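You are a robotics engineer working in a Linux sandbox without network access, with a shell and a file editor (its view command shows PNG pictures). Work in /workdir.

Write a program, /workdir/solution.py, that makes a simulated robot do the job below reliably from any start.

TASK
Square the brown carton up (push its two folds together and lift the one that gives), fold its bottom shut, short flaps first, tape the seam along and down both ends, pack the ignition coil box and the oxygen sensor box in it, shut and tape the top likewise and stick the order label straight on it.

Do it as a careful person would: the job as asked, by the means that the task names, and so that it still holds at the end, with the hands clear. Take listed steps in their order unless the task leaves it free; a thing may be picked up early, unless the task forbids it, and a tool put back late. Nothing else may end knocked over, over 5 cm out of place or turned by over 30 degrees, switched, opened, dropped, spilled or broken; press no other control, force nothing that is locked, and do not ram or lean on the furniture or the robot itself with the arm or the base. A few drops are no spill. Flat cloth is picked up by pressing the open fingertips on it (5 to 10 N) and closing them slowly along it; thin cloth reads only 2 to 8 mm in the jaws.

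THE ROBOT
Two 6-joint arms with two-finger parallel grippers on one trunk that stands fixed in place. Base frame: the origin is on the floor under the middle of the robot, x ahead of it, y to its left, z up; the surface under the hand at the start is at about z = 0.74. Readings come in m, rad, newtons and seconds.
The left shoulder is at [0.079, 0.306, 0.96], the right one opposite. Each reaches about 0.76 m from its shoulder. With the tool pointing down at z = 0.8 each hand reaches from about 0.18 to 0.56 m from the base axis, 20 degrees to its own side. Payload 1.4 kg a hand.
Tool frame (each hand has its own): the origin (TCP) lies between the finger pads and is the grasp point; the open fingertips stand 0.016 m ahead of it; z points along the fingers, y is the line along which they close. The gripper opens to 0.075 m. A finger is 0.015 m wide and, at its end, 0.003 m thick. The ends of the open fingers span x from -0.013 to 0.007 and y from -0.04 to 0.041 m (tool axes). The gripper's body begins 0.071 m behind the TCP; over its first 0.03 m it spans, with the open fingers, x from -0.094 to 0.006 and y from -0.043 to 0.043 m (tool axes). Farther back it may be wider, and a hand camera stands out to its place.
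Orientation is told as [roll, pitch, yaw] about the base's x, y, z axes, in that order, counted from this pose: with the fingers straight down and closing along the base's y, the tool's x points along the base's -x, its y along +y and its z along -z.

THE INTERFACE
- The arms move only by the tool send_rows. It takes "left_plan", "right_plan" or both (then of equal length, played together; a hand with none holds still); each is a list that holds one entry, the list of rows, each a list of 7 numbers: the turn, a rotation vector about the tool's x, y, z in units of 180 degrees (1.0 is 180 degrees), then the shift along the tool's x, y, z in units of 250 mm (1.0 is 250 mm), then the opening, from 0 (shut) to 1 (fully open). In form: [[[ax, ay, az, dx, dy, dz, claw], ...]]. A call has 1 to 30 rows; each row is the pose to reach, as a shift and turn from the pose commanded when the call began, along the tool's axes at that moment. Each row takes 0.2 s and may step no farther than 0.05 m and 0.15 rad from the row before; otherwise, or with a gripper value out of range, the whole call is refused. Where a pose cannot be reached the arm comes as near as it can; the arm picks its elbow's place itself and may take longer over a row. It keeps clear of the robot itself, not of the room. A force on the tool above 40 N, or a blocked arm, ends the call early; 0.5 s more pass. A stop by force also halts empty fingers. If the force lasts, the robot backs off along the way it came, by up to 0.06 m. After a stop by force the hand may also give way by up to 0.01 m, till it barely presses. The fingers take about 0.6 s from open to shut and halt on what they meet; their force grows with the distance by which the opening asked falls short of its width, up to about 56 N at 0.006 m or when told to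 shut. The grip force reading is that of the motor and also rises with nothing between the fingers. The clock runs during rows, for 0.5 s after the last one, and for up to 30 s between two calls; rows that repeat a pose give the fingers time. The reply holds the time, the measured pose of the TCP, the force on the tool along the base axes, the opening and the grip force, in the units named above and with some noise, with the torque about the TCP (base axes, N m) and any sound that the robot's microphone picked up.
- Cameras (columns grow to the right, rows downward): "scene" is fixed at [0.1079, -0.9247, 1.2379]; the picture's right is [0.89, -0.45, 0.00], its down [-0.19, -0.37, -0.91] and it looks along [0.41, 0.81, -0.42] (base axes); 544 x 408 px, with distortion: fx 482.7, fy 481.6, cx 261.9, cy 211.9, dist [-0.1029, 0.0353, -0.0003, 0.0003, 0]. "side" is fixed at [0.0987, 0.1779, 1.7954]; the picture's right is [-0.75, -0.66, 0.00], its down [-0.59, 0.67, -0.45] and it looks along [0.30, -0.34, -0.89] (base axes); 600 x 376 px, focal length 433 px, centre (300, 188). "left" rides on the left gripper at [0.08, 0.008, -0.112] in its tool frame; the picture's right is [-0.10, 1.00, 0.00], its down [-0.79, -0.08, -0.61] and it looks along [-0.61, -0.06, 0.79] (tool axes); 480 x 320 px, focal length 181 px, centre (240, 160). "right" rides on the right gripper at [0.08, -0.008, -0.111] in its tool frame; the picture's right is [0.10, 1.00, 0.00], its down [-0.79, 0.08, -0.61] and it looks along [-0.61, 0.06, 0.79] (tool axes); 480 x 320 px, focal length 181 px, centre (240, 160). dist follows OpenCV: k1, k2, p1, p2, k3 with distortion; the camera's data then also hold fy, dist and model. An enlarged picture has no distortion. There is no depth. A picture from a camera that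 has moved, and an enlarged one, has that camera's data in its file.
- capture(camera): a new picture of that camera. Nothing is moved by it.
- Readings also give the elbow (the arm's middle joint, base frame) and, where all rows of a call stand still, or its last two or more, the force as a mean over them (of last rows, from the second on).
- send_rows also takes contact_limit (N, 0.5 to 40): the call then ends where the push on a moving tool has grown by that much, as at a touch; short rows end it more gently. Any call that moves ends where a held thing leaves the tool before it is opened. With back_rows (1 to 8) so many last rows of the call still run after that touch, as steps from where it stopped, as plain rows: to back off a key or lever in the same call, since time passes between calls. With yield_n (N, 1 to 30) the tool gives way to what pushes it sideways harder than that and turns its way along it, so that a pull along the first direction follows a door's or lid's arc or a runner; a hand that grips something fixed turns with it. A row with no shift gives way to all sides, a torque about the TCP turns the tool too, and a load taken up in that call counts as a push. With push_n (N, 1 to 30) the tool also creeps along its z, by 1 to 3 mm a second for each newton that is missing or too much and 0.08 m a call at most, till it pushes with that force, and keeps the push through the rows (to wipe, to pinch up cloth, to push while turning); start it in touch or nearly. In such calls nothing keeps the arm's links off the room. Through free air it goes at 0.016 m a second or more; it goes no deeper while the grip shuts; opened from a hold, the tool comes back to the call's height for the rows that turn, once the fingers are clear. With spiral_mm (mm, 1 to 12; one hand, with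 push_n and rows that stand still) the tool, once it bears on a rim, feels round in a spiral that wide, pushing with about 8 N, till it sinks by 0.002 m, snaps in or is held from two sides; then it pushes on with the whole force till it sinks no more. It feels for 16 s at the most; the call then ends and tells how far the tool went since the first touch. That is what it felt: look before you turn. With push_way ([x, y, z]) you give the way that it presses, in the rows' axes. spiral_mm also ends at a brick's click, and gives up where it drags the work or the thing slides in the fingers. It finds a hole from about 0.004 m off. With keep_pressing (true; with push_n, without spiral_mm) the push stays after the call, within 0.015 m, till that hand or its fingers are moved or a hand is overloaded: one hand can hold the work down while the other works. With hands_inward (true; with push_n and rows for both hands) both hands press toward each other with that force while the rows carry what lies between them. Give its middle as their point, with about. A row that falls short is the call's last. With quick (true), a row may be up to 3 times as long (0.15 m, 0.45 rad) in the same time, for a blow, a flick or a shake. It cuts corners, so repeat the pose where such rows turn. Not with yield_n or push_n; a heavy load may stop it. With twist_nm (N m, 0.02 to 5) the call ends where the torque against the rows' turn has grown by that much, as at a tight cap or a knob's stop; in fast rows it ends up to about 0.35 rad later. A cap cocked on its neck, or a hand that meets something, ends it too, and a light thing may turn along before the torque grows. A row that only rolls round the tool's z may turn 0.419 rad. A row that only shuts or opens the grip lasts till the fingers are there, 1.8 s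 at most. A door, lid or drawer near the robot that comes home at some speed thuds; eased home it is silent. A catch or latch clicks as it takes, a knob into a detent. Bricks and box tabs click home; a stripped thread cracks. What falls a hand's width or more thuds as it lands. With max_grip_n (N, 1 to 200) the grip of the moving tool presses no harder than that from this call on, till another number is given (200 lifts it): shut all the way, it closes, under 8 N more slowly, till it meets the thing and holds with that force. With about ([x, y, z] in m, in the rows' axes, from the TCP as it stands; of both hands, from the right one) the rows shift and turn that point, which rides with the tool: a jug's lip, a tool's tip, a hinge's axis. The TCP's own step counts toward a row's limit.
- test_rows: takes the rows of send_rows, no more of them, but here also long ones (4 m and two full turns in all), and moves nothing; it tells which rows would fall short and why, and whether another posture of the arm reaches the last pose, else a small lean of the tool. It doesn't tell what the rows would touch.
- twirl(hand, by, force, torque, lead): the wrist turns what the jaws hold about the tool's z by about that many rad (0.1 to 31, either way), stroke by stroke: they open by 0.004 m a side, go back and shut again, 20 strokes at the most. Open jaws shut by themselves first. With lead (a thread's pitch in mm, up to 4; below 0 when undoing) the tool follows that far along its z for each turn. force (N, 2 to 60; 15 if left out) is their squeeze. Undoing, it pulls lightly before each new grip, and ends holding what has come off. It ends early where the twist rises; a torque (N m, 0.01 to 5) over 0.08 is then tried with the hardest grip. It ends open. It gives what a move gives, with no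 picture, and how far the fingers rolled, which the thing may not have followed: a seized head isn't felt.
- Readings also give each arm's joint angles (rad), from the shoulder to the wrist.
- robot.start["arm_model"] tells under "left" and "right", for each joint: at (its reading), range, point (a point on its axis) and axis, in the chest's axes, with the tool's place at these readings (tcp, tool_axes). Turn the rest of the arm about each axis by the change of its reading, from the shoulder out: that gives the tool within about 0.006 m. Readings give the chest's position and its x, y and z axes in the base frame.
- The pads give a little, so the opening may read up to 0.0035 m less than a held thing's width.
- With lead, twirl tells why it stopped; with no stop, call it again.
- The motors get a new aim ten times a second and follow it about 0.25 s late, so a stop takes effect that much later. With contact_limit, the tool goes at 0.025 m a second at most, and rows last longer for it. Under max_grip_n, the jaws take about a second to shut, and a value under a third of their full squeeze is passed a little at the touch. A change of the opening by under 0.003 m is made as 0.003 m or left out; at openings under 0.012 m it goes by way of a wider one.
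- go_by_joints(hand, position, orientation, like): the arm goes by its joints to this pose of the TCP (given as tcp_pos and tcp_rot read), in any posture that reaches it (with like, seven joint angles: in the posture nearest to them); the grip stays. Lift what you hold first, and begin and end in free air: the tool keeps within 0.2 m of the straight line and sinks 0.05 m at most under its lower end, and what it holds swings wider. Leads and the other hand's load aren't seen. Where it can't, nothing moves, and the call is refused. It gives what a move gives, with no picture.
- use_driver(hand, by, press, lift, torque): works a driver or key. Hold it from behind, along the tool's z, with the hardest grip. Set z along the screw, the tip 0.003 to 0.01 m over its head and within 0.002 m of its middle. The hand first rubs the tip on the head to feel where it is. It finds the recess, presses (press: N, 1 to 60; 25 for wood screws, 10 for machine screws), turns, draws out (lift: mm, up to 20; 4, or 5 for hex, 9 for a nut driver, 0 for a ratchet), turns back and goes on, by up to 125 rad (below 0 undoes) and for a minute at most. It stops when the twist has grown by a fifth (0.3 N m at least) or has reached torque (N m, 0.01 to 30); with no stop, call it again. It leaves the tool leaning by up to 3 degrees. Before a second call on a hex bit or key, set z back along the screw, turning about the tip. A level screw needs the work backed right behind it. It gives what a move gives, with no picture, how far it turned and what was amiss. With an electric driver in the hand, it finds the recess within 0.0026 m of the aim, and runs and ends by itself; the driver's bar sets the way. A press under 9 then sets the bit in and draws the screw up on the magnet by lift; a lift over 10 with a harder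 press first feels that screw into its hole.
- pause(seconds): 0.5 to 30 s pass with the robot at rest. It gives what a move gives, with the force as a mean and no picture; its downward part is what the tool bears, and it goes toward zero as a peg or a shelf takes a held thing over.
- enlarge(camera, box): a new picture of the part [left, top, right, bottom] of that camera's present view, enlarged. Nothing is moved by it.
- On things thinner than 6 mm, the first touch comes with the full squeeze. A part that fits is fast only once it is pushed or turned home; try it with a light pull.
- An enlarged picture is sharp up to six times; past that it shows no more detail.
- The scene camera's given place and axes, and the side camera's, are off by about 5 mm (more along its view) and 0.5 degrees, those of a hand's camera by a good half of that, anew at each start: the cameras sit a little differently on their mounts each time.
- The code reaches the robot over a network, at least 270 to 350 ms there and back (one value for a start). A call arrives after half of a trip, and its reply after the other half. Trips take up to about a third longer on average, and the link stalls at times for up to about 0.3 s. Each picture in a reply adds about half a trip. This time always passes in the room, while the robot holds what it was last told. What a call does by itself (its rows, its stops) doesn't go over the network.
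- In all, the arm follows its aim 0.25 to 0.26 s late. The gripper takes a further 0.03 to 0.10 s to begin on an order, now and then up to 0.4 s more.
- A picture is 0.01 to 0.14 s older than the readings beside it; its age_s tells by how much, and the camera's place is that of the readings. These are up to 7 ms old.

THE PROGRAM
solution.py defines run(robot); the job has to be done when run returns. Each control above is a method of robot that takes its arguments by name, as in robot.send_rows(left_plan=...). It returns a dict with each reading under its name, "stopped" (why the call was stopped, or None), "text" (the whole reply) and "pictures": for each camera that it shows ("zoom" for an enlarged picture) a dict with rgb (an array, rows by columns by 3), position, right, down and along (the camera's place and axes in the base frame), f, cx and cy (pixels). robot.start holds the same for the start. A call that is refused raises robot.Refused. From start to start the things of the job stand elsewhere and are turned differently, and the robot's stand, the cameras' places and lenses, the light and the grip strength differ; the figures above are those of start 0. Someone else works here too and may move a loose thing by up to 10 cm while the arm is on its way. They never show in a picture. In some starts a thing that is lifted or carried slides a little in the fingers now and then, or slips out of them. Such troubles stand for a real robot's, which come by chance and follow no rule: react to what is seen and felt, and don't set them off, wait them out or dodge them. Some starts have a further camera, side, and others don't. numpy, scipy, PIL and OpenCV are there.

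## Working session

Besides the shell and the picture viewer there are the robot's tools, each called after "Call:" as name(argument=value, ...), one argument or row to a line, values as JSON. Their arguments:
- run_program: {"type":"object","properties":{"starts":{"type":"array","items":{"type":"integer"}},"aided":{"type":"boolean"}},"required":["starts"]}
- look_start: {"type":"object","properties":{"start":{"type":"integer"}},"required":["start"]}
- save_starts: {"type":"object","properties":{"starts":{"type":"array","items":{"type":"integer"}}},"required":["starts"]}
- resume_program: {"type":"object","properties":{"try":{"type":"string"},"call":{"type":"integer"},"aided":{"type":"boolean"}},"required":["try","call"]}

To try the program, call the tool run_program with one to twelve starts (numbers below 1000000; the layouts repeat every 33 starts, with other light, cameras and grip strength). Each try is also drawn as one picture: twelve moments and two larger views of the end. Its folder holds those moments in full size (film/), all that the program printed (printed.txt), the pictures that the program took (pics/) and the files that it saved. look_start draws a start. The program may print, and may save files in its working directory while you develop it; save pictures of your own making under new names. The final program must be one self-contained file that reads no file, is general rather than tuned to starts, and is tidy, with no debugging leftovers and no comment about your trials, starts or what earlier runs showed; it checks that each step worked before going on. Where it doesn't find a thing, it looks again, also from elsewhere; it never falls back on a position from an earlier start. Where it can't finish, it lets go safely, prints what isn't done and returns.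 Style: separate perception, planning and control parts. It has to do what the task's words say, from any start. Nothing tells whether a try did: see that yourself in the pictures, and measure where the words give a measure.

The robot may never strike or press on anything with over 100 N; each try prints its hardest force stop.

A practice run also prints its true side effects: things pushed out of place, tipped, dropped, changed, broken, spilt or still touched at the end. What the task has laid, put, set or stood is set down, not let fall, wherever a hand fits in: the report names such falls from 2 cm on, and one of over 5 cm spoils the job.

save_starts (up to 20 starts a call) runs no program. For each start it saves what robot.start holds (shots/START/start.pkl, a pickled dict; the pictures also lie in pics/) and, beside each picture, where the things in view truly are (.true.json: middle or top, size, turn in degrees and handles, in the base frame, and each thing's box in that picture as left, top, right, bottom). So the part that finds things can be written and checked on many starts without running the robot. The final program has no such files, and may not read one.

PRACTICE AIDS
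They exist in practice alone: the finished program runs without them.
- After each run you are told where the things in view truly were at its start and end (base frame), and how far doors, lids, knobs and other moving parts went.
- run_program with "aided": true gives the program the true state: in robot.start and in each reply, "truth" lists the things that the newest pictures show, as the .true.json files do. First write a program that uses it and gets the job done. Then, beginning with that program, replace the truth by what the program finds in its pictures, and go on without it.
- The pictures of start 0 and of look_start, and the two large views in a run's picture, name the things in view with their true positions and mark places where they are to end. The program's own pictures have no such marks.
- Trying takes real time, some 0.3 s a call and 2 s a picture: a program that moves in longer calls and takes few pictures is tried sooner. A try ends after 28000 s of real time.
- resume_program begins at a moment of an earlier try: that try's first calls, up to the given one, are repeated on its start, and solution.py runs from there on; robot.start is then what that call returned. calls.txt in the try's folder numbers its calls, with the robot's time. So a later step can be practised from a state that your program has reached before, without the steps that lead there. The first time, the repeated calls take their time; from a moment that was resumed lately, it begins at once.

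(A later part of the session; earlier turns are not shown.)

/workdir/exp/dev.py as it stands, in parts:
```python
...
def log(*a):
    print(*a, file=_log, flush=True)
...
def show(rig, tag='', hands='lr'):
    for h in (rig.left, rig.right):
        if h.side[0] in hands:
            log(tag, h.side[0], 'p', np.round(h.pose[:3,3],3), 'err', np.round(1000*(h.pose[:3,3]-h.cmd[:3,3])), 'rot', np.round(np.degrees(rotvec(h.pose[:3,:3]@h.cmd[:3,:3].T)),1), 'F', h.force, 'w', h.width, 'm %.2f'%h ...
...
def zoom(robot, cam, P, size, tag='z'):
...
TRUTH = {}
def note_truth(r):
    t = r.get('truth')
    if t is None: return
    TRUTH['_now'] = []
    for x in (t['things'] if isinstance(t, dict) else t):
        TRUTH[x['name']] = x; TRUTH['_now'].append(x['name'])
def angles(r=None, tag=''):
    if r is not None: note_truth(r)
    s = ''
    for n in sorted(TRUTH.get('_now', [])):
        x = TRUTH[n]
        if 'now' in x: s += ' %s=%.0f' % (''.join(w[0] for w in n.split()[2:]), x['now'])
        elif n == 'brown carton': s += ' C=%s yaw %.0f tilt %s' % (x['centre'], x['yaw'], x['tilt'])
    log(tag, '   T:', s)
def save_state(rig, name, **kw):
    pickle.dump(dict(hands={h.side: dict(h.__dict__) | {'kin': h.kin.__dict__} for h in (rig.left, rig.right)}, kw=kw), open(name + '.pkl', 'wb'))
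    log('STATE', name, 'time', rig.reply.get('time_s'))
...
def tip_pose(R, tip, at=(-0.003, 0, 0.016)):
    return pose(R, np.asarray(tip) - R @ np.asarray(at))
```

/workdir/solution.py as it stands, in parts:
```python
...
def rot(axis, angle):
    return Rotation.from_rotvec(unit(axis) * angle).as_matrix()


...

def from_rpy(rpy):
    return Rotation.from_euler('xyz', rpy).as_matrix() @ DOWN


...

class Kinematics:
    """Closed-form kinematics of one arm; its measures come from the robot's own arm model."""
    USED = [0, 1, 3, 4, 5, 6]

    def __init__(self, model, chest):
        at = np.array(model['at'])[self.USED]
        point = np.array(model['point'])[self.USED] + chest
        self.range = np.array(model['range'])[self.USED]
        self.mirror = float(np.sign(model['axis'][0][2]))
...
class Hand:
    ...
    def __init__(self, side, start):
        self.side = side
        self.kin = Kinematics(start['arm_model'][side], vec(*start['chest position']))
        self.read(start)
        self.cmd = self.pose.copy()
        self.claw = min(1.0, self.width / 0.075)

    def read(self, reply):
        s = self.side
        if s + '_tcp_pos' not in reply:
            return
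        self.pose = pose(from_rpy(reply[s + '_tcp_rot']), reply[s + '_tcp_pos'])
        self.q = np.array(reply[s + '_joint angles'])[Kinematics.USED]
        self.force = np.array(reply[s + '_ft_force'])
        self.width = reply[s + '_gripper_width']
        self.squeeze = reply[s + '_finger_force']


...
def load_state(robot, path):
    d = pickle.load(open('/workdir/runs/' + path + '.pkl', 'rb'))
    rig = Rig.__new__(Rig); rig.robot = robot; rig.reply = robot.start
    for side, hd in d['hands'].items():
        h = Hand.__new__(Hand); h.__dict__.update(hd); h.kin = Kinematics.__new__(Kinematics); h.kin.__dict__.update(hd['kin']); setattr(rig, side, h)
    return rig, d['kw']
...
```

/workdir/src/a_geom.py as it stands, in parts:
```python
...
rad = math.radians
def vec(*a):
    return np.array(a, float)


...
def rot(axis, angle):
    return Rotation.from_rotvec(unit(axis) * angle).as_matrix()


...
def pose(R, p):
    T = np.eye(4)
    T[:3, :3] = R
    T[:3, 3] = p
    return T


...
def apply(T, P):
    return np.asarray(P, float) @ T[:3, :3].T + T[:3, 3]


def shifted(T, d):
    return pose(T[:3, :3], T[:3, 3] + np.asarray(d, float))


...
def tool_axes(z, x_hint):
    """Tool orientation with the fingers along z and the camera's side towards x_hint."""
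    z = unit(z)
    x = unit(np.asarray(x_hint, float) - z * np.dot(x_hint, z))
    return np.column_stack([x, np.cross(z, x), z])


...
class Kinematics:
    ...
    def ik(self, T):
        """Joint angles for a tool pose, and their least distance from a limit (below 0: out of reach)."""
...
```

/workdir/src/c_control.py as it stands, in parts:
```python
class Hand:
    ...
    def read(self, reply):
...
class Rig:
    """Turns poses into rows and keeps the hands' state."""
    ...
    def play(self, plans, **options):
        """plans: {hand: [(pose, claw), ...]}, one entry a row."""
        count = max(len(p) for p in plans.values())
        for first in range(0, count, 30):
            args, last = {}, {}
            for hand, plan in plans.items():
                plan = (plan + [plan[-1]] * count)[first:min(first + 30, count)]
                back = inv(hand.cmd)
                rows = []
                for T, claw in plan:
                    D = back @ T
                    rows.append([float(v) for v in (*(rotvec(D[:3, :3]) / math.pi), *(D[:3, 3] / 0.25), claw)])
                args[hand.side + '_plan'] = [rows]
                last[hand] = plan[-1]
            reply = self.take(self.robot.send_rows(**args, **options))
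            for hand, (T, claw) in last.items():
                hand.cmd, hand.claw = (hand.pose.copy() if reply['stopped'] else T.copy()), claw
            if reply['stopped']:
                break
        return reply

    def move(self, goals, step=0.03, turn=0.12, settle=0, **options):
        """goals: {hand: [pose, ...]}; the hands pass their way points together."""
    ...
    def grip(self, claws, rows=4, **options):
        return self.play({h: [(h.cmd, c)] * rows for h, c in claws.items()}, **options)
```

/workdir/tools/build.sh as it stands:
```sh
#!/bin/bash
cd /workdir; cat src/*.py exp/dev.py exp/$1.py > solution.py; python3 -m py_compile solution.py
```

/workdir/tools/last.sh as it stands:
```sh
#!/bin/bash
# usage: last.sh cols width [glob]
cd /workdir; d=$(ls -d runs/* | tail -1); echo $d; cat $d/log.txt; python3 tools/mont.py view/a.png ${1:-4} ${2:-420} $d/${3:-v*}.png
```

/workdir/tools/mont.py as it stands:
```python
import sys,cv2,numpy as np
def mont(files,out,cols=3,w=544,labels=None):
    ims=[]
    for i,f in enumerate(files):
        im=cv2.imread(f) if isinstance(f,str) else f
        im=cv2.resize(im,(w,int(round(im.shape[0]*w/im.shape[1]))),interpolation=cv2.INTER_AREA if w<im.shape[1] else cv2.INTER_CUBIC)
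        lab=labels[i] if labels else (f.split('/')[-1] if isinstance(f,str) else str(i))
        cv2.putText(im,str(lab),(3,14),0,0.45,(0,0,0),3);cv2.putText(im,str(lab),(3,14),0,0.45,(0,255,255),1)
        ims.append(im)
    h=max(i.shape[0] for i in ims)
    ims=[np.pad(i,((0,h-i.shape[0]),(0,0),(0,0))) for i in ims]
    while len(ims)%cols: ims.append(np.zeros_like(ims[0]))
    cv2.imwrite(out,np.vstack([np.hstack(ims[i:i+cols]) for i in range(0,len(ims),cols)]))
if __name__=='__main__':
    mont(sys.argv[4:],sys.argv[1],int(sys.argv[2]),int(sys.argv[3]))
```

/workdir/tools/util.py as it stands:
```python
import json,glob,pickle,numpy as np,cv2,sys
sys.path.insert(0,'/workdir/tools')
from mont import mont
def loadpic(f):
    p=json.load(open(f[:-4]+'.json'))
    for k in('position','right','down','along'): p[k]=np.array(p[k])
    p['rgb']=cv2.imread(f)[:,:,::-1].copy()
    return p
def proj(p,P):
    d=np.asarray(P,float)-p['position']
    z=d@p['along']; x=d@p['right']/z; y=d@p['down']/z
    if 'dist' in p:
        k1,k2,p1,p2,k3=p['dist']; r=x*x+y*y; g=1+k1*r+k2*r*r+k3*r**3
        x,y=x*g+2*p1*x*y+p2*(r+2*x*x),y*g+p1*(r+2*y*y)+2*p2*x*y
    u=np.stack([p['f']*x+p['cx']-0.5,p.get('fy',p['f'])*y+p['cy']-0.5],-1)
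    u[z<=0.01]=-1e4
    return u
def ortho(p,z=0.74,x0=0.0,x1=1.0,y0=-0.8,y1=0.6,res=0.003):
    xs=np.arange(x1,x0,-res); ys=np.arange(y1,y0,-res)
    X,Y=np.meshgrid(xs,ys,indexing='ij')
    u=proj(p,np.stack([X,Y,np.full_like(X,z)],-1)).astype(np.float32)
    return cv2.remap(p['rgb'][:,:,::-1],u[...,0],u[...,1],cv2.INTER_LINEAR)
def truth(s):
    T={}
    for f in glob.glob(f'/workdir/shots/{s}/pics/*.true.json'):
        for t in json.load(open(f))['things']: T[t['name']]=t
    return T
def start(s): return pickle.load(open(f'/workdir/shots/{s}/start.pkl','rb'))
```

View /workdir/view/a.png

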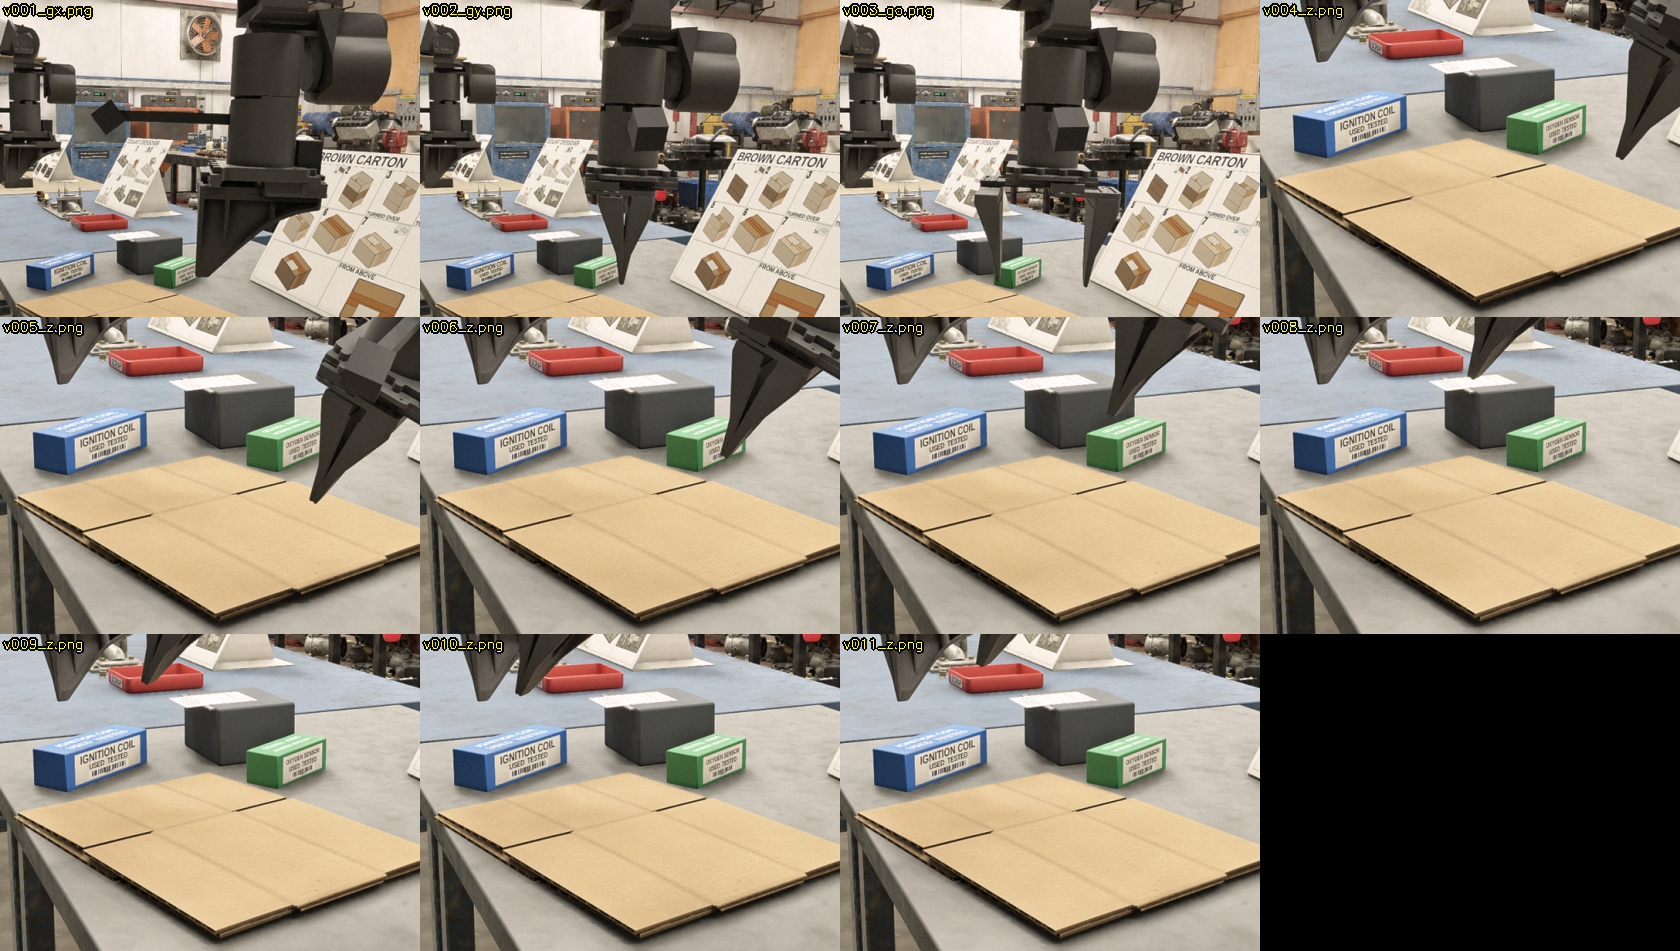

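```bash
cd /workdir
python3 - <<'E'
import sys; sys.path.insert(0,'tools'); sys.path.insert(0,'src')
from util import *
from a_geom import *
d='runs/006_start6/'
ims=[]
for f,n,ax,off in (('v001_gx','gx',0,(0,0,0)),('v002_gy','gy',1,(0,0,0)),('v003_go','go',1,(0,0,0))):
    p=loadpic(d+f+'.png'); T=np.load(d+n+'.npy')
    res=0.0005
    a=np.arange(-0.15,0.12,res) if ax==0 else np.arange(-0.1,0.1,res); z=np.arange(-0.24,0.03,res)
    A,Zz=np.meshgrid(a,z); P=np.zeros(A.shape+(3,)); P[...,ax]=A; P[...,2]=Zz
    u=proj(p,apply(T,P)).astype(np.float32)
    im=cv2.remap(p['rgb'][:,:,::-1],u[...,0],u[...,1],cv2.INTER_LINEAR)
    im=(255*(im/255.)**0.6).astype(np.uint8)
    for v in np.arange(-0.24,0.12,0.02):
        x=int((v-a[0])/res); y=int((v-z[0])/res); c=(0,0,255) if abs(v)<1e-6 else (0,200,0)
        cv2.line(im,(x,0),(x,999),c,1); cv2.line(im,(0,y),(999,y),c,1)
    ims.append(im)
cv2.imwrite('view/a.png',np.hstack(ims))
E
```

```text
(no output)
```

View /workdir/view/a.png

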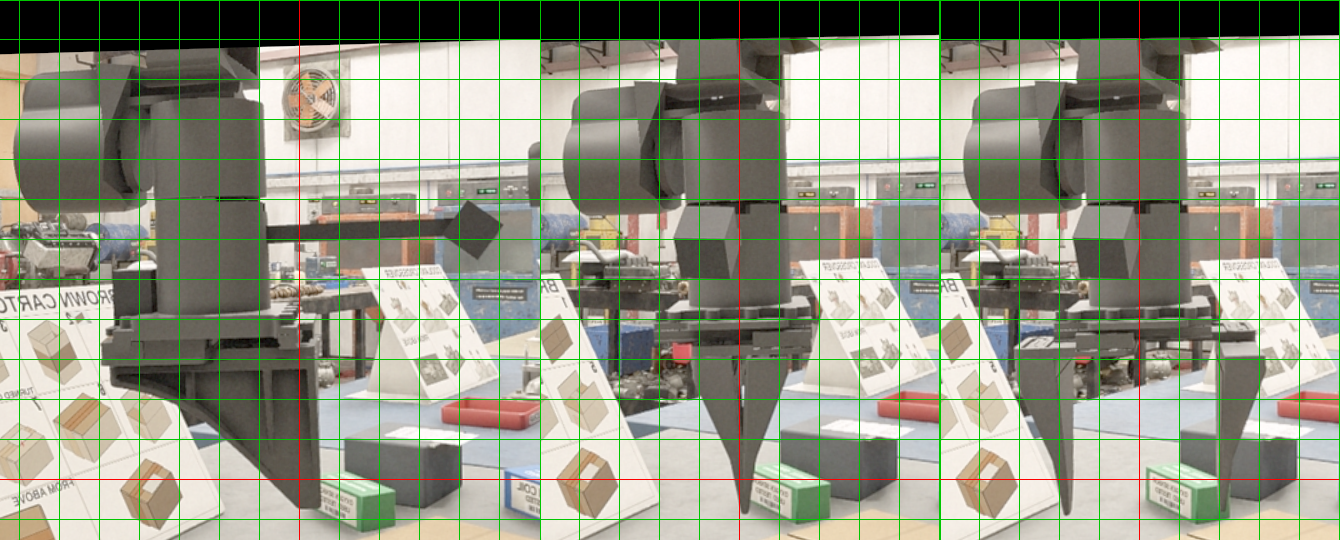

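```bash
cd /workdir
python3 - <<'E'
s=open('src/c_control.py').read()
s=s.replace("""                for T, claw in plan:
                    D = back @ T""","""                for T, claw in plan:
                    if hand.kin.ik(T)[1] < 0:
                        raise RuntimeError('%s hand cannot reach %s %s' % (hand.side, T[:3, 3], hand.kin.ik(T)))
                    D = back @ T""")
s=s.replace("""            for hand, (T, claw) in last.items():
""","""            log('   text:', [l for l in reply['text'].split('\\n') if not l.startswith(('left','right','chest','time_s'))]) if len(reply['text'].split('\\n')) > 19 + len(plans) and not reply['stopped'] else 0
            for hand, (T, claw) in last.items():
""")
open('src/c_control.py','w').write(s)
E
cat > exp/e2.py <<'E'
def run(robot):
    rig = Rig(robot); L, R = rig.left, rig.right
    C = pose(rot(Z,rad(-81)), (0.459,0.011,0.74)); ex,ey = C[:3,0],C[:3,1]
    def at(x,y,z): return apply(C,(x,y,z))
    def ori(t,f): return rot(ex,rad(f))@tool_axes(-Z*math.cos(rad(t))+ex*math.sin(rad(t)), -ey)
    oL,oR=ori(35,10),ori(-45,30)
    rig.grip({L:0,R:0}, max_grip_n=15)
    rig.move({L:[tip_pose(oL,at(-0.12,0,0.1)),tip_pose(oL,at(-0.12,0,0.02))], R:[tip_pose(oR,at(0.275,0,0.14)),tip_pose(oR,at(0.275,0,0.02))]}); show(rig)
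    for h in (L,R):
        rig.move({h:[shifted(h.cmd,(0,0,-0.03))]},contact_limit=4); show(rig,'down',h.side[0])
    rig.move({L:[shifted(L.cmd,ex*0.012+Z*0.001)],R:[shifted(R.cmd,Z*0.001)]}); show(rig)
    rig.move({R:[shifted(R.cmd,-ex*0.04)]},contact_limit=6); show(rig,'push')
    zoom(robot,'scene',at(0.07,0,0.05),0.3); angles()
    save_state(rig,'pushed',C=C)
    for th,r in ((10,0.145),(25,0.14),(45,0.135),(70,0.13),(90,0.13)):
        t=rad(th)
        rig.move({R:[tip_pose(oR,at(0.105+r*math.cos(t),0,r*math.sin(t)))]},step=0.01); show(rig,th)
        zoom(robot,'scene',at(0.07,0,0.05),0.3); angles()
    save_state(rig,'up',C=C)
    rig.move({R:[shifted(R.cmd,ex*0.05)]},step=0.01); angles(rig.reply)
    angles(robot.pause(seconds=2))
    zoom(robot,'scene',at(0.07,0,0.05),0.3); angles()
E
tools/build.sh e2
```

```text
(no output)
```

Call:
run_program(
  starts=[6],
  aided=true,
)

```text
start 6: the program ran to its end; ended at 35 s after 20 calls; force stops 0; side effects: none; picture: runs/007_start6/film.png
truly, at the start (base frame, m): brown carton middle [0.459, 0.011, 0.742], turned -81.0 degrees; ignition coil box middle [0.447, 0.216, 0.762], turned 29.0 degrees; brown carton inside top [0.415, 0.004, 0.818], turned -81.0 degrees; oxygen sensor box middle [0.653, 0.096, 0.76], turned -155.0 degrees; order label middle [0.618, 0.226, 0.815], turned -94.0 degrees; brown carton left bottom flap middle [0.37, 0.027, 0.748], turned to 0.0 degrees (shut 90.0, open 0.0); brown carton back bottom flap middle [0.395, -0.151, 0.751], turned to 0.0 degrees (shut 90.0, open 0.0); brown carton left wall middle [0.454, 0.04, 0.748], turned to 2.0 degrees (shut 90.0, open 0.0); brown carton front bottom flap middle [0.371, -0.003, 0.742], turned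 to 0.0 degrees (shut 90.0, open 0.0); brown carton right bottom flap middle [0.404, -0.181, 0.744], turned to -0.0 degrees (shut 90.0, open 0.0); brown carton left top flap middle [0.538, 0.054, 0.748], turned to 0.0 degrees (shut 90.0, open 0.0); brown carton back wall middle [0.483, -0.137, 0.751], turned to 178.0 degrees (shut 90.0, open 0.0); brown carton right wall middle [0.487, -0.167, 0.744], turned to 2.0 degrees (shut 90.0, open 0.0); brown carton front top flap middle [0.546, 0.025, 0.742], turned to 0.0 degrees (shut 90.0, open 0.0); label feeder middle [0.651, 0.224, 0.777], turned -94.0 degrees; brown carton back top flap middle [0.57, -0.123, 0.751], turned to 0.0 degrees (shut 90.0, open 0.0)
truly, at the end (base frame, m): brown carton middle [0.457, 0.023, 0.742], turned -81.0 degrees; ignition coil box middle [0.447, 0.215, 0.762], turned 29.0 degrees; brown carton inside top [0.413, 0.015, 0.818], turned -81.0 degrees; oxygen sensor box middle [0.653, 0.096, 0.76], turned -155.0 degrees; order label middle [0.618, 0.226, 0.815], turned -94.0 degrees; brown carton left wall middle [0.452, 0.052, 0.748], turned to 2.0 degrees (shut 90.0, open 0.0); brown carton left top flap middle [0.536, 0.066, 0.748], turned to 0.0 degrees (shut 90.0, open 0.0); brown carton left bottom flap middle [0.368, 0.039, 0.748], turned to 0.0 degrees (shut 90.0, open 0.0); brown carton back wall middle [0.48, -0.126, 0.751], turned to 178.0 degrees (shut 90.0, open 0.0); brown carton right wall middle [0.485, -0.155, 0.744], turned to 2.0 degrees (shut 90.0, open 0.0); brown carton front top flap middle [0.545, 0.037, 0.742], turned to 0.0 degrees (shut 90.0, open 0.0); brown carton front bottom flap middle [0.369, 0.008, 0.742], turned to 0.0 degrees (shut 90.0, open 0.0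); brown carton back bottom flap middle [0.393, -0.14, 0.751], turned to 0.0 degrees (shut 90.0, open 0.0); brown carton right bottom flap middle [0.401, -0.169, 0.744], turned to -0.0 degrees (shut 90.0, open 0.0); brown carton back top flap middle [0.568, -0.111, 0.751], turned to 0.0 degrees (shut 90.0, open 0.0); brown carton right top flap middle [0.569, -0.142, 0.744], turned to -0.0 degrees (shut 90.0, open 0.0)
truly, parts that move: brown carton left bottom flap turns from 90 (shut) to 0 (open) degrees: 0 at the start, 0 to 0 on the way, 0 at the end; brown carton back bottom flap turns from 90 (shut) to 0 (open) degrees: 0 at the start, 0 to 0 on the way, 0 at the end; brown carton left wall turns from 90 (shut) to 0 (open) degrees: 2 at the start, 2 to 2 on the way, 2 at the end; brown carton front bottom flap turns from 90 (shut) to 0 (open) degrees: 0 at the start, 0 to 0 on the way, 0 at the end; brown carton right bottom flap turns from 90 (shut) to 0 (open) degrees: -0 at the start, -0 to -0 on the way, -0 at the end; brown carton left top flap turns from 90 (shut) to 0 (open) degrees: 0 at the start, 0 to 0 on the way, 0 at the end; brown carton back wall turns from 90 (shut) to 0 (open) degrees: 178 at the start, 178 to 178 on the way, 178 at the end; brown carton right wall turns from 90 (shut) to 0 (open) degrees: 2 at the start, 2 to 2 on the way, 2 at the end
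```

```bash
cd /workdir; tools/last.sh
```

```text
runs/007_start6
   text: []
 l p [0.436 0.138 0.777] err [2. 0. 5.] rot [ 0.2 -0.5 -0.1] F [-0.9  0.4  1.7] w 0.0 m 1.02 
 r p [ 0.495 -0.274  0.771] err [-1. -1.  2.] rot [-0.9 -0.6 -0.3] F [0.  0.6 0.1] w 0.0 m 0.63 
down l p [0.441 0.134 0.768] err [0. 0. 0.] rot [0. 0. 0.] F [-0.1 -0.5 -0.9] w 0.0 m 1.01 stopped in row 1 (left hand): the force on the tool changed by as much as was asked; the c
down r p [ 0.496 -0.274  0.754] err [0. 0. 0.] rot [0. 0. 0.] F [ 0.4 -0.2  0.7] w 0.0 m 0.64 stopped in row 1 (right hand): the force on the tool changed by as much as was asked; the 
 l p [0.441 0.123 0.769] err [-2.  1.  1.] rot [-0.2  0.3 -0.1] F [-1.1  0.7  1.1] w 0.0 m 1.02 
 r p [ 0.496 -0.274  0.754] err [ 0.  0. -1.] rot [0. 0. 0.] F [-0.2  0.5  0.2] w 0.0 m 0.64 
push l p [0.441 0.123 0.769] err [-2.  1.  1.] rot [-0.2  0.3 -0.1] F [-0.9 -0.4 -0.1] w 0.0 m 1.02 
push r p [ 0.493 -0.243  0.755] err [ 3. -8. -0.] rot [-0.6 -0.5 -0.7] F [ 2.6 -3.4  1.6] w 0.0 m 0.66 
    T:  C=[0.457, 0.02, 0.742] yaw -81 tilt 0 bbf=0 btf=0 bw=178 fbf=0 ftf=0 lbf=0 ltf=0 lw=2 rbf=-0 rtf=-0 rw=2
STATE pushed time 17.6
10 l p [0.441 0.123 0.769] err [-2.  1.  1.] rot [-0.2  0.3 -0.1] F [-1.2  0.7  1.6] w 0.0 m 1.02 
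10 r p [ 0.485 -0.246  0.764] err [ -6.   1. -10.] rot [-0.7  1.7 -0.1] F [-1.6  0.9 -1.3] w 0.0 m 0.64 
    T:  C=[0.457, 0.023, 0.742] yaw -81 tilt 0 bbf=0 btf=0 bw=178 fbf=0 ftf=0 lbf=0 ltf=0 lw=2 rbf=-0 rtf=-0 rw=2
25 l p [0.441 0.123 0.769] err [-2.  1.  1.] rot [-0.2  0.3 -0.1] F [-1.2  0.3  0.6] w 0.0 m 1.02 
25 r p [ 0.488 -0.233  0.801] err [-1. -3. -7.] rot [-0.5  0.5 -0.2] F [ 1.3 -0.3 -0.8] w 0.0 m 0.65 
    T:  C=[0.457, 0.023, 0.742] yaw -81 tilt 0 bbf=0 btf=0 bw=178 fbf=0 ftf=0 lbf=0 ltf=0 lw=2 rbf=-0 rtf=-0 rw=2
45 l p [0.441 0.123 0.769] err [-2.  1.  1.] rot [-0.2  0.3 -0.1] F [-1.6  0.6  0.8] w 0.0 m 1.02 
45 r p [ 0.484 -0.201  0.839] err [-0. -1. -5.] rot [0.2 0.7 0. ] F [ 2.  -0.5  0.3] w 0.0 m 0.67 
    T:  C=[0.457, 0.023, 0.742] yaw -81 tilt 0 bbf=0 btf=0 bw=178 fbf=0 ftf=0 lbf=0 ltf=0 lw=2 rbf=-0 rtf=-0 rw=2
70 l p [0.441 0.123 0.769] err [-2.  1.  1.] rot [-0.2  0.3 -0.1] F [-1.5  0.4  0.7] w 0.0 m 1.02 
70 r p [ 0.475 -0.15   0.867] err [-1. -1. -4.] rot [0.1 1.  0.1] F [ 0.3 -0.2 -1. ] w 0.0 m 0.71 
    T:  C=[0.457, 0.023, 0.742] yaw -81 tilt 0 bbf=0 btf=0 bw=178 fbf=0 ftf=0 lbf=0 ltf=0 lw=2 rbf=-0 rtf=-0 rw=2
90 l p [0.441 0.123 0.769] err [-2.  1.  1.] rot [-0.2  0.3 -0.1] F [-1.5  1.2  1.3] w 0.0 m 1.02 
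90 r p [ 0.467 -0.106  0.873] err [-2. -1. -5.] rot [0.  1.1 0.1] F [ 3.1  0.3 -1.1] w 0.0 m 0.76 
    T:  C=[0.457, 0.023, 0.742] yaw -81 tilt 0 bbf=0 btf=0 bw=178 fbf=0 ftf=0 lbf=0 ltf=0 lw=2 rbf=-0 rtf=-0 rw=2
STATE up time 29.4
    T:  C=[0.457, 0.023, 0.742] yaw -81 tilt 0 bbf=0 btf=0 bw=178 fbf=0 ftf=0 lbf=0 ltf=0 lw=2 rbf=-0 rtf=-0 rw=2
    T:  C=[0.457, 0.023, 0.742] yaw -81 tilt 0 bbf=0 btf=0 bw=178 fbf=0 ftf=0 lbf=0 ltf=0 lw=2 rbf=-0 rtf=-0 rw=2
    T:  C=[0.457, 0.023, 0.742] yaw -81 tilt 0 bbf=0 btf=0 bw=178 fbf=0 ftf=0 lbf=0 ltf=0 lw=2 rbf=-0 rtf=-0 rw=2
```

View /workdir/view/a.png

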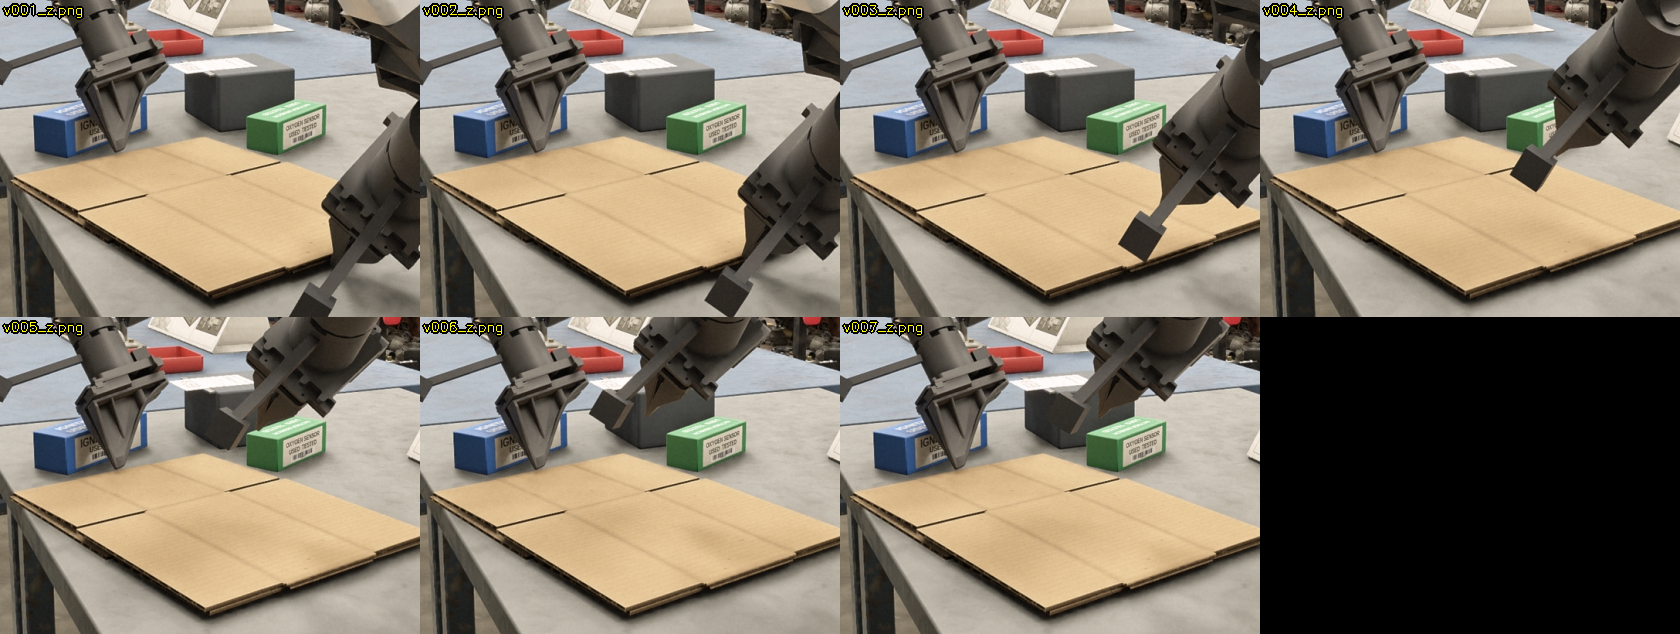

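```bash
cd /workdir; sed -i "/log('   text:'/d" src/c_control.py; cat >> exp/dev.py <<'E'
def carton_from_truth():
    a, b = TRUTH['brown carton left wall'], TRUTH['brown carton inside']
    R = rot(Z, rad(b['yaw']))
    return pose(R, vec(*(np.array(a['centre']) + R @ vec(0.030, 0, 0))[:2], 0.74))
E
cat > exp/e2.py <<'E'
def run(robot):
    rig = Rig(robot); L, R = rig.left, rig.right
    note_truth(robot.start); C = carton_from_truth(); ex,ey = C[:3,0],C[:3,1]
    def at(x,y,z): return apply(C,(x,y,z))
    def ori(t,f): return rot(ex,rad(f))@tool_axes(-Z*math.cos(rad(t))+ex*math.sin(rad(t)), -ey)
    oL,oR=ori(35,10),ori(-45,20)
    rig.grip({L:0,R:0}, max_grip_n=15)
    rig.move({L:[tip_pose(oL,at(-0.12,0,0.1)),tip_pose(oL,at(-0.12,0,0.02))], R:[tip_pose(oR,at(0.275,0,0.14)),tip_pose(oR,at(0.275,0,0.02))]}); show(rig)
    for h in (L,R):
        rig.move({h:[shifted(h.cmd,(0,0,-0.03))]},contact_limit=4); show(rig,'down',h.side[0])
    rig.move({L:[shifted(L.cmd,ex*0.012)],R:[shifted(R.cmd,Z*0.001)]}); show(rig)
    rig.move({R:[shifted(R.cmd,-ex*0.05)]},contact_limit=8); show(rig,'push')
    zoom(robot,'scene',at(0.07,0,0.05),0.3); angles()
    save_state(rig,'pushed',C=C)
    for th,r in ((10,0.14),(25,0.135),(45,0.13),(70,0.13),(90,0.13)):
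        t=rad(th)
        rig.move({R:[tip_pose(oR,at(0.105+r*math.cos(t),0,r*math.sin(t)))]},step=0.01); show(rig,th)
        zoom(robot,'scene',at(0.07,0,0.05),0.3); angles()
    save_state(rig,'up',C=C)
    rig.move({R:[shifted(R.cmd,ex*0.05)]},step=0.01); angles(rig.reply)
    angles(robot.pause(seconds=2))
    zoom(robot,'scene',at(0.07,0,0.05),0.3); angles()
E
tools/build.sh e2
```

```text
(no output)
```

Call:
run_program(
  starts=[5],
  aided=true,
)

```text
start 5: the program crashed; ended at 6 s after 1 calls; force stops 0; side effects: none; picture: runs/008_start5/film.png
truly, at the start (base frame, m): brown carton middle [0.418, -0.184, 0.742], turned -85.0 degrees; ignition coil box middle [0.298, 0.121, 0.762], turned -90.0 degrees; brown carton inside top [0.374, -0.188, 0.818], turned -85.0 degrees; oxygen sensor box middle [0.505, 0.049, 0.76], turned -115.0 degrees; order label middle [0.619, 0.161, 0.815], turned -76.0 degrees; brown carton left bottom flap middle [0.331, -0.161, 0.748], turned to 0.0 degrees (shut 90.0, open 0.0); brown carton front bottom flap middle [0.33, -0.191, 0.742], turned to 0.0 degrees (shut 90.0, open 0.0); brown carton left wall middle [0.416, -0.154, 0.748], turned to 2.0 degrees (shut 90.0, open 0.0); brown carton back bottom flap middle [0.342, -0.341, 0.751], turned to 0.0 degrees (shut 90.0, open 0.0); brown carton left top flap middle [0.501, -0.147, 0.748], turned to 0.0 degrees (shut 90.0, open 0.0); brown carton front top flap middle [0.507, -0.177, 0.742], turned to 0.0 degrees (shut 90.0, open 0.0); brown carton back wall middle [0.43, -0.334, 0.751], turned to 178.0 degrees (shut 90.0, open 0.0); brown carton right bottom flap middle [0.348, -0.37, 0.744], turned to -0.0 degrees (shut 90.0, open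 0.0); brown carton right wall middle [0.433, -0.364, 0.744], turned to 2.0 degrees (shut 90.0, open 0.0); brown carton back top flap middle [0.519, -0.326, 0.751], turned to 0.0 degrees (shut 90.0, open 0.0); brown carton right top flap middle [0.518, -0.357, 0.744], turned to -0.0 degrees (shut 90.0, open 0.0)
truly, at the end (base frame, m): brown carton middle [0.418, -0.184, 0.742], turned -85.0 degrees; ignition coil box middle [0.298, 0.121, 0.762], turned -90.0 degrees; brown carton inside top [0.374, -0.188, 0.818], turned -85.0 degrees; oxygen sensor box middle [0.505, 0.049, 0.76], turned -115.0 degrees; order label middle [0.619, 0.161, 0.815], turned -76.0 degrees; brown carton left bottom flap middle [0.331, -0.161, 0.748], turned to 0.0 degrees (shut 90.0, open 0.0); brown carton front bottom flap middle [0.33, -0.191, 0.742], turned to 0.0 degrees (shut 90.0, open 0.0); brown carton left wall middle [0.416, -0.154, 0.748], turned to 2.0 degrees (shut 90.0, open 0.0); brown carton back bottom flap middle [0.342, -0.341, 0.751], turned to 0.0 degrees (shut 90.0, open 0.0); brown carton left top flap middle [0.501, -0.147, 0.748], turned to 0.0 degrees (shut 90.0, open 0.0); brown carton front top flap middle [0.507, -0.177, 0.742], turned to 0.0 degrees (shut 90.0, open 0.0); brown carton back wall middle [0.43, -0.334, 0.751], turned to 178.0 degrees (shut 90.0, open 0.0); brown carton right bottom flap middle [0.348, -0.37, 0.744], turned to -0.0 degrees (shut 90.0, open 0.0); brown carton right wall middle [0.433, -0.364, 0.744], turned to 2.0 degrees (shut 90.0, open 0.0); brown carton back top flap middle [0.519, -0.326, 0.751], turned to 0.0 degrees (shut 90.0, open 0.0); brown carton right top flap middle [0.518, -0.357, 0.744], turned to -0.0 degrees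 (shut 90.0, open 0.0)
truly, parts that move: brown carton left bottom flap turns from 90 (shut) to 0 (open) degrees: 0 at the start, 0 to 0 on the way, 0 at the end; brown carton front bottom flap turns from 90 (shut) to 0 (open) degrees: 0 at the start, 0 to 0 on the way, 0 at the end; brown carton left wall turns from 90 (shut) to 0 (open) degrees: 2 at the start, 2 to 2 on the way, 2 at the end; brown carton back bottom flap turns from 90 (shut) to 0 (open) degrees: 0 at the start, 0 to 0 on the way, 0 at the end; brown carton left top flap turns from 90 (shut) to 0 (open) degrees: 0 at the start, 0 to 0 on the way, 0 at the end; brown carton front top flap turns from 90 (shut) to 0 (open) degrees: 0 at the start, 0 to 0 on the way, 0 at the end; brown carton back wall turns from 90 (shut) to 0 (open) degrees: 178 at the start, 178 to 178 on the way, 178 at the end; brown carton right bottom flap turns from 90 (shut) to 0 (open) degrees: -0 at the start, -0 to -0 on the way, -0 at the end
Traceback (most recent call last):
  File "solution.py", line 283, in run
    rig.move({L:[tip_pose(oL,at(-0.12,0,0.1)),tip_pose(oL,at(-0.12,0,0.02))], R:[tip_pose(oR,at(0.275,0,0.14)),tip_pose(oR,at(0.275,0,0.02))]}); show(rig)
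    ~~~~~~~~^^^^^^^^^^^^^^^^^^^^^^^^^^^^^^^^^^^^^^^^^^^^^^^^^^^^^^^^^^^^^^^^^^^^^^^^^^^^^^^^^^^^^^^^^^^^^^^^^^^^^^^^^^^^^^^^^^^^^^^^^^^^^^^^^^^
  File "solution.py", line 211, in move
    return self.play(plans, **options)
           ~~~~~~~~~^^^^^^^^^^^^^^^^^^
  File "solution.py", line 187, in play
    raise RuntimeError('%s hand cannot reach %s %s' % (hand.side, T[:3, 3], hand.kin.ik(T)))
RuntimeError: right hand cannot reach [ 0.4292 -0.4518  0.8965] (array([-0.6046,  0.9598,  0.9099,  1.6142,  0.8351, -0.9562]), -0.07832881917223333)
```

```bash
cd /workdir; tools/last.sh
```

```text
runs/008_start5[ WARN:0@0.010] global loadsave.cpp:275 findDecoder imread_('runs/008_start5/v*.png'): can't open/read file: check file path/integrity
Traceback (most recent call last):
  File "/workdir/tools/mont.py", line 15, in <module>
    mont(sys.argv[4:],sys.argv[1],int(sys.argv[2]),int(sys.argv[3]))
    ~~~~^^^^^^^^^^^^^^^^^^^^^^^^^^^^^^^^^^^^^^^^^^^^^^^^^^^^^^^^^^^^
  File "/workdir/tools/mont.py", line 6, in mont
    im=cv2.resize(im,(w,int(round(im.shape[0]*w/im.shape[1]))),interpolation=cv2.INTER_AREA if w<im.shape[1] else cv2.INTER_CUBIC)
                                  ^^^^^^^^
AttributeError: 'NoneType' object has no attribute 'shape'
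```

View /workdir/view/a.png

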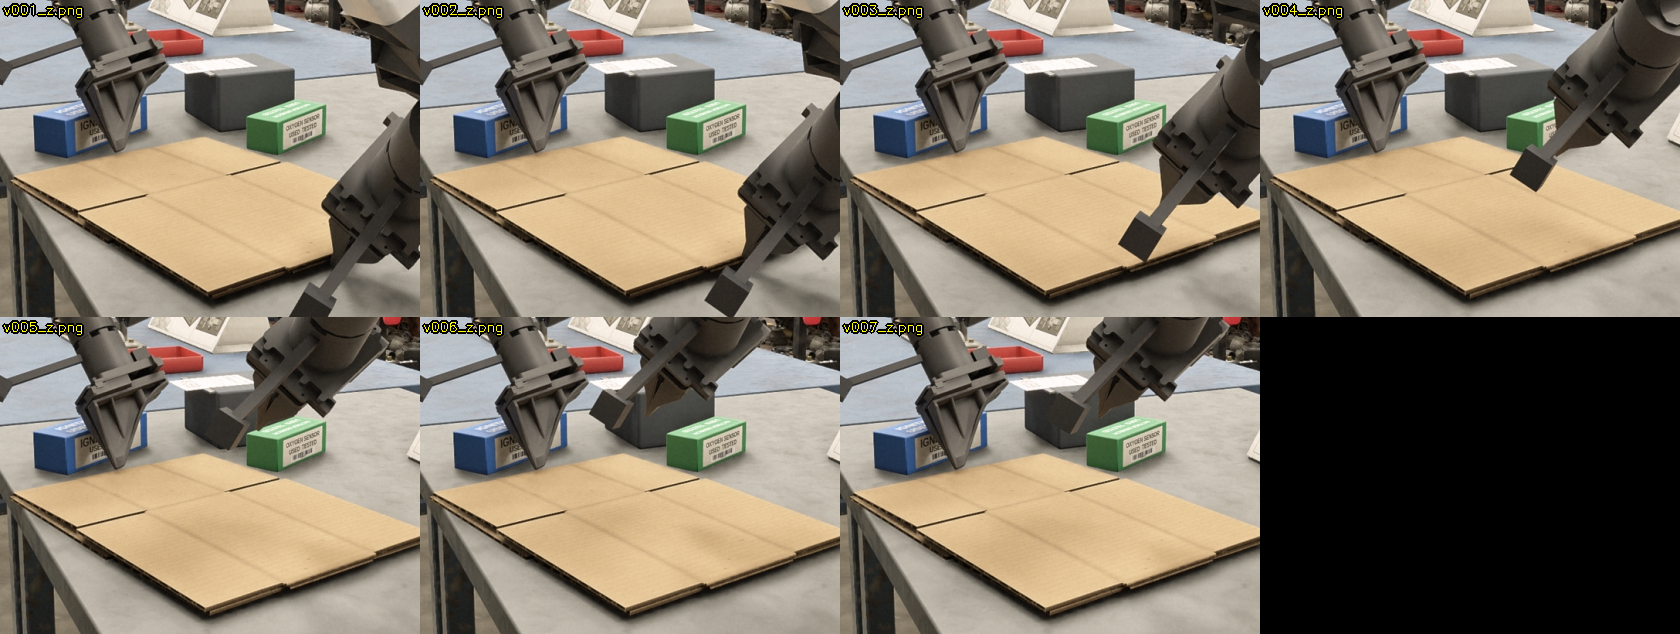

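```bash
cd /workdir; cat > tools/dry.py <<'E'
"""dry run of solution.py on a purely kinematic stand-in: dry.py START [state.pkl]"""
import sys,os,runpy,copy,traceback
sys.path.insert(0,'/workdir/tools')
from util import *
os.makedirs('/tmp/dry',exist_ok=True); os.chdir('/tmp/dry')
G=runpy.run_path('/workdir/solution.py')
class Mock:
    class Refused(Exception): pass
    def __init__(s,n,state=None):
        s.start=start(n); s.start['truth']=list(truth(n).values()); s.t=0; s.calls=0
        s.kin={h:G['Kinematics'](s.start['arm_model'][h],np.array(s.start['chest position'])) for h in('left','right')}
        s.T={h:G['pose'](G['from_rpy'](s.start[h+'_tcp_rot']),s.start[h+'_tcp_pos']) for h in s.kin}; s.w={h:0.075 for h in s.kin}
        if state:
            d=pickle.load(open('/workdir/runs/'+state+'.pkl','rb'))
            for h in s.kin: s.T[h]=d['hands'][h]['cmd'].copy(); s.w[h]=d['hands'][h]['width']
    def rep(s,stopped=None):
        r=dict(s.start); r['stopped']=stopped; r['time_s']=s.t; s.calls+=1
        for h,T in s.T.items():
            q=s.kin[h].ik(T)[0]
            r[h+'_tcp_pos']=T[:3,3].tolist(); r[h+'_tcp_rot']=G['to_rpy'](T[:3,:3]).tolist(); r[h+'_joint angles']=[q[0],q[1],0,*q[2:]]; r[h+'_gripper_width']=s.w[h]
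        return r
    def send_rows(s,**k):
        for h in s.kin:
            if h+'_plan' in k:
                rows=k[h+'_plan'][0]; T0=s.T[h]; assert len(rows)<=30
                for r in rows:
                    T=T0@G['pose'](G['from_rotvec'](np.array(r[:3])*np.pi),np.array(r[3:6])*.25)
                    d,a=G['gap'](T,s.T[h]); assert d<=0.05 and a<=0.15,(d,a); assert 0<=r[6]<=1
                    if 'contact_limit' in k and G['apply'](T,(0,0,0.016))[2]<0.739: return s.rep('touch')
                    s.T[h]=T; s.w[h]=r[6]*0.075
        s.t+=0.2*len(rows)+0.9
        return s.rep()
    def pause(s,seconds): s.t+=seconds; return s.rep()
    def capture(s,camera): return s.rep()
    def enlarge(s,camera,box):
        r=s.rep(); r['pictures']={'zoom':s.start['pictures'][camera]}; return r
m=Mock(int(sys.argv[1]),sys.argv[2] if len(sys.argv)>2 else None)
try: G['run'](m); print('dry ok',m.calls,'calls',round(m.t),'s')
except Exception as e:
    tb=traceback.extract_tb(e.__traceback__); print('DRY FAIL',repr(e)); print('\n'.join(f'  {t.lineno} {t.line[:150]}' for t in tb[1:4]))
E
python3 - <<'E'
s=open('exp/e2.py').read()
s=s.replace("""    rig.move({L:[tip_pose(oL,at(-0.12,0,0.1))""","""    o=ori(0,15)
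    rig.move({R:[tip_pose(o,at(0.075,0,0.03))]}); rig.move({R:[shifted(R.cmd,(0,0,-0.03))]},contact_limit=4)
    rig.move({R:[shifted(R.cmd,(0,0,-0.006))]}); show(rig,'press','r')
    rig.move({R:[shifted(R.cmd,(-0.0,0.075,0))]},step=0.01); show(rig,'drag','r')
    rig.move({R:[shifted(R.cmd,(0,0,0.05))]})
    zoom(robot,'scene',at(0.07,0,0.05),0.3); angles(); C = carton_from_truth(); ex,ey = C[:3,0],C[:3,1]
    oL,oR=ori(35,10),ori(-45,30)
    rig.move({L:[tip_pose(oL,at(-0.12,0,0.1))""").replace("at(0.275,0,0.14)","at(0.275,0,0.08)")
open('exp/e2.py','w').write(s)
E
tools/build.sh e2; python3 tools/dry.py 5
```

```text
dry ok 26 calls 31 s
```

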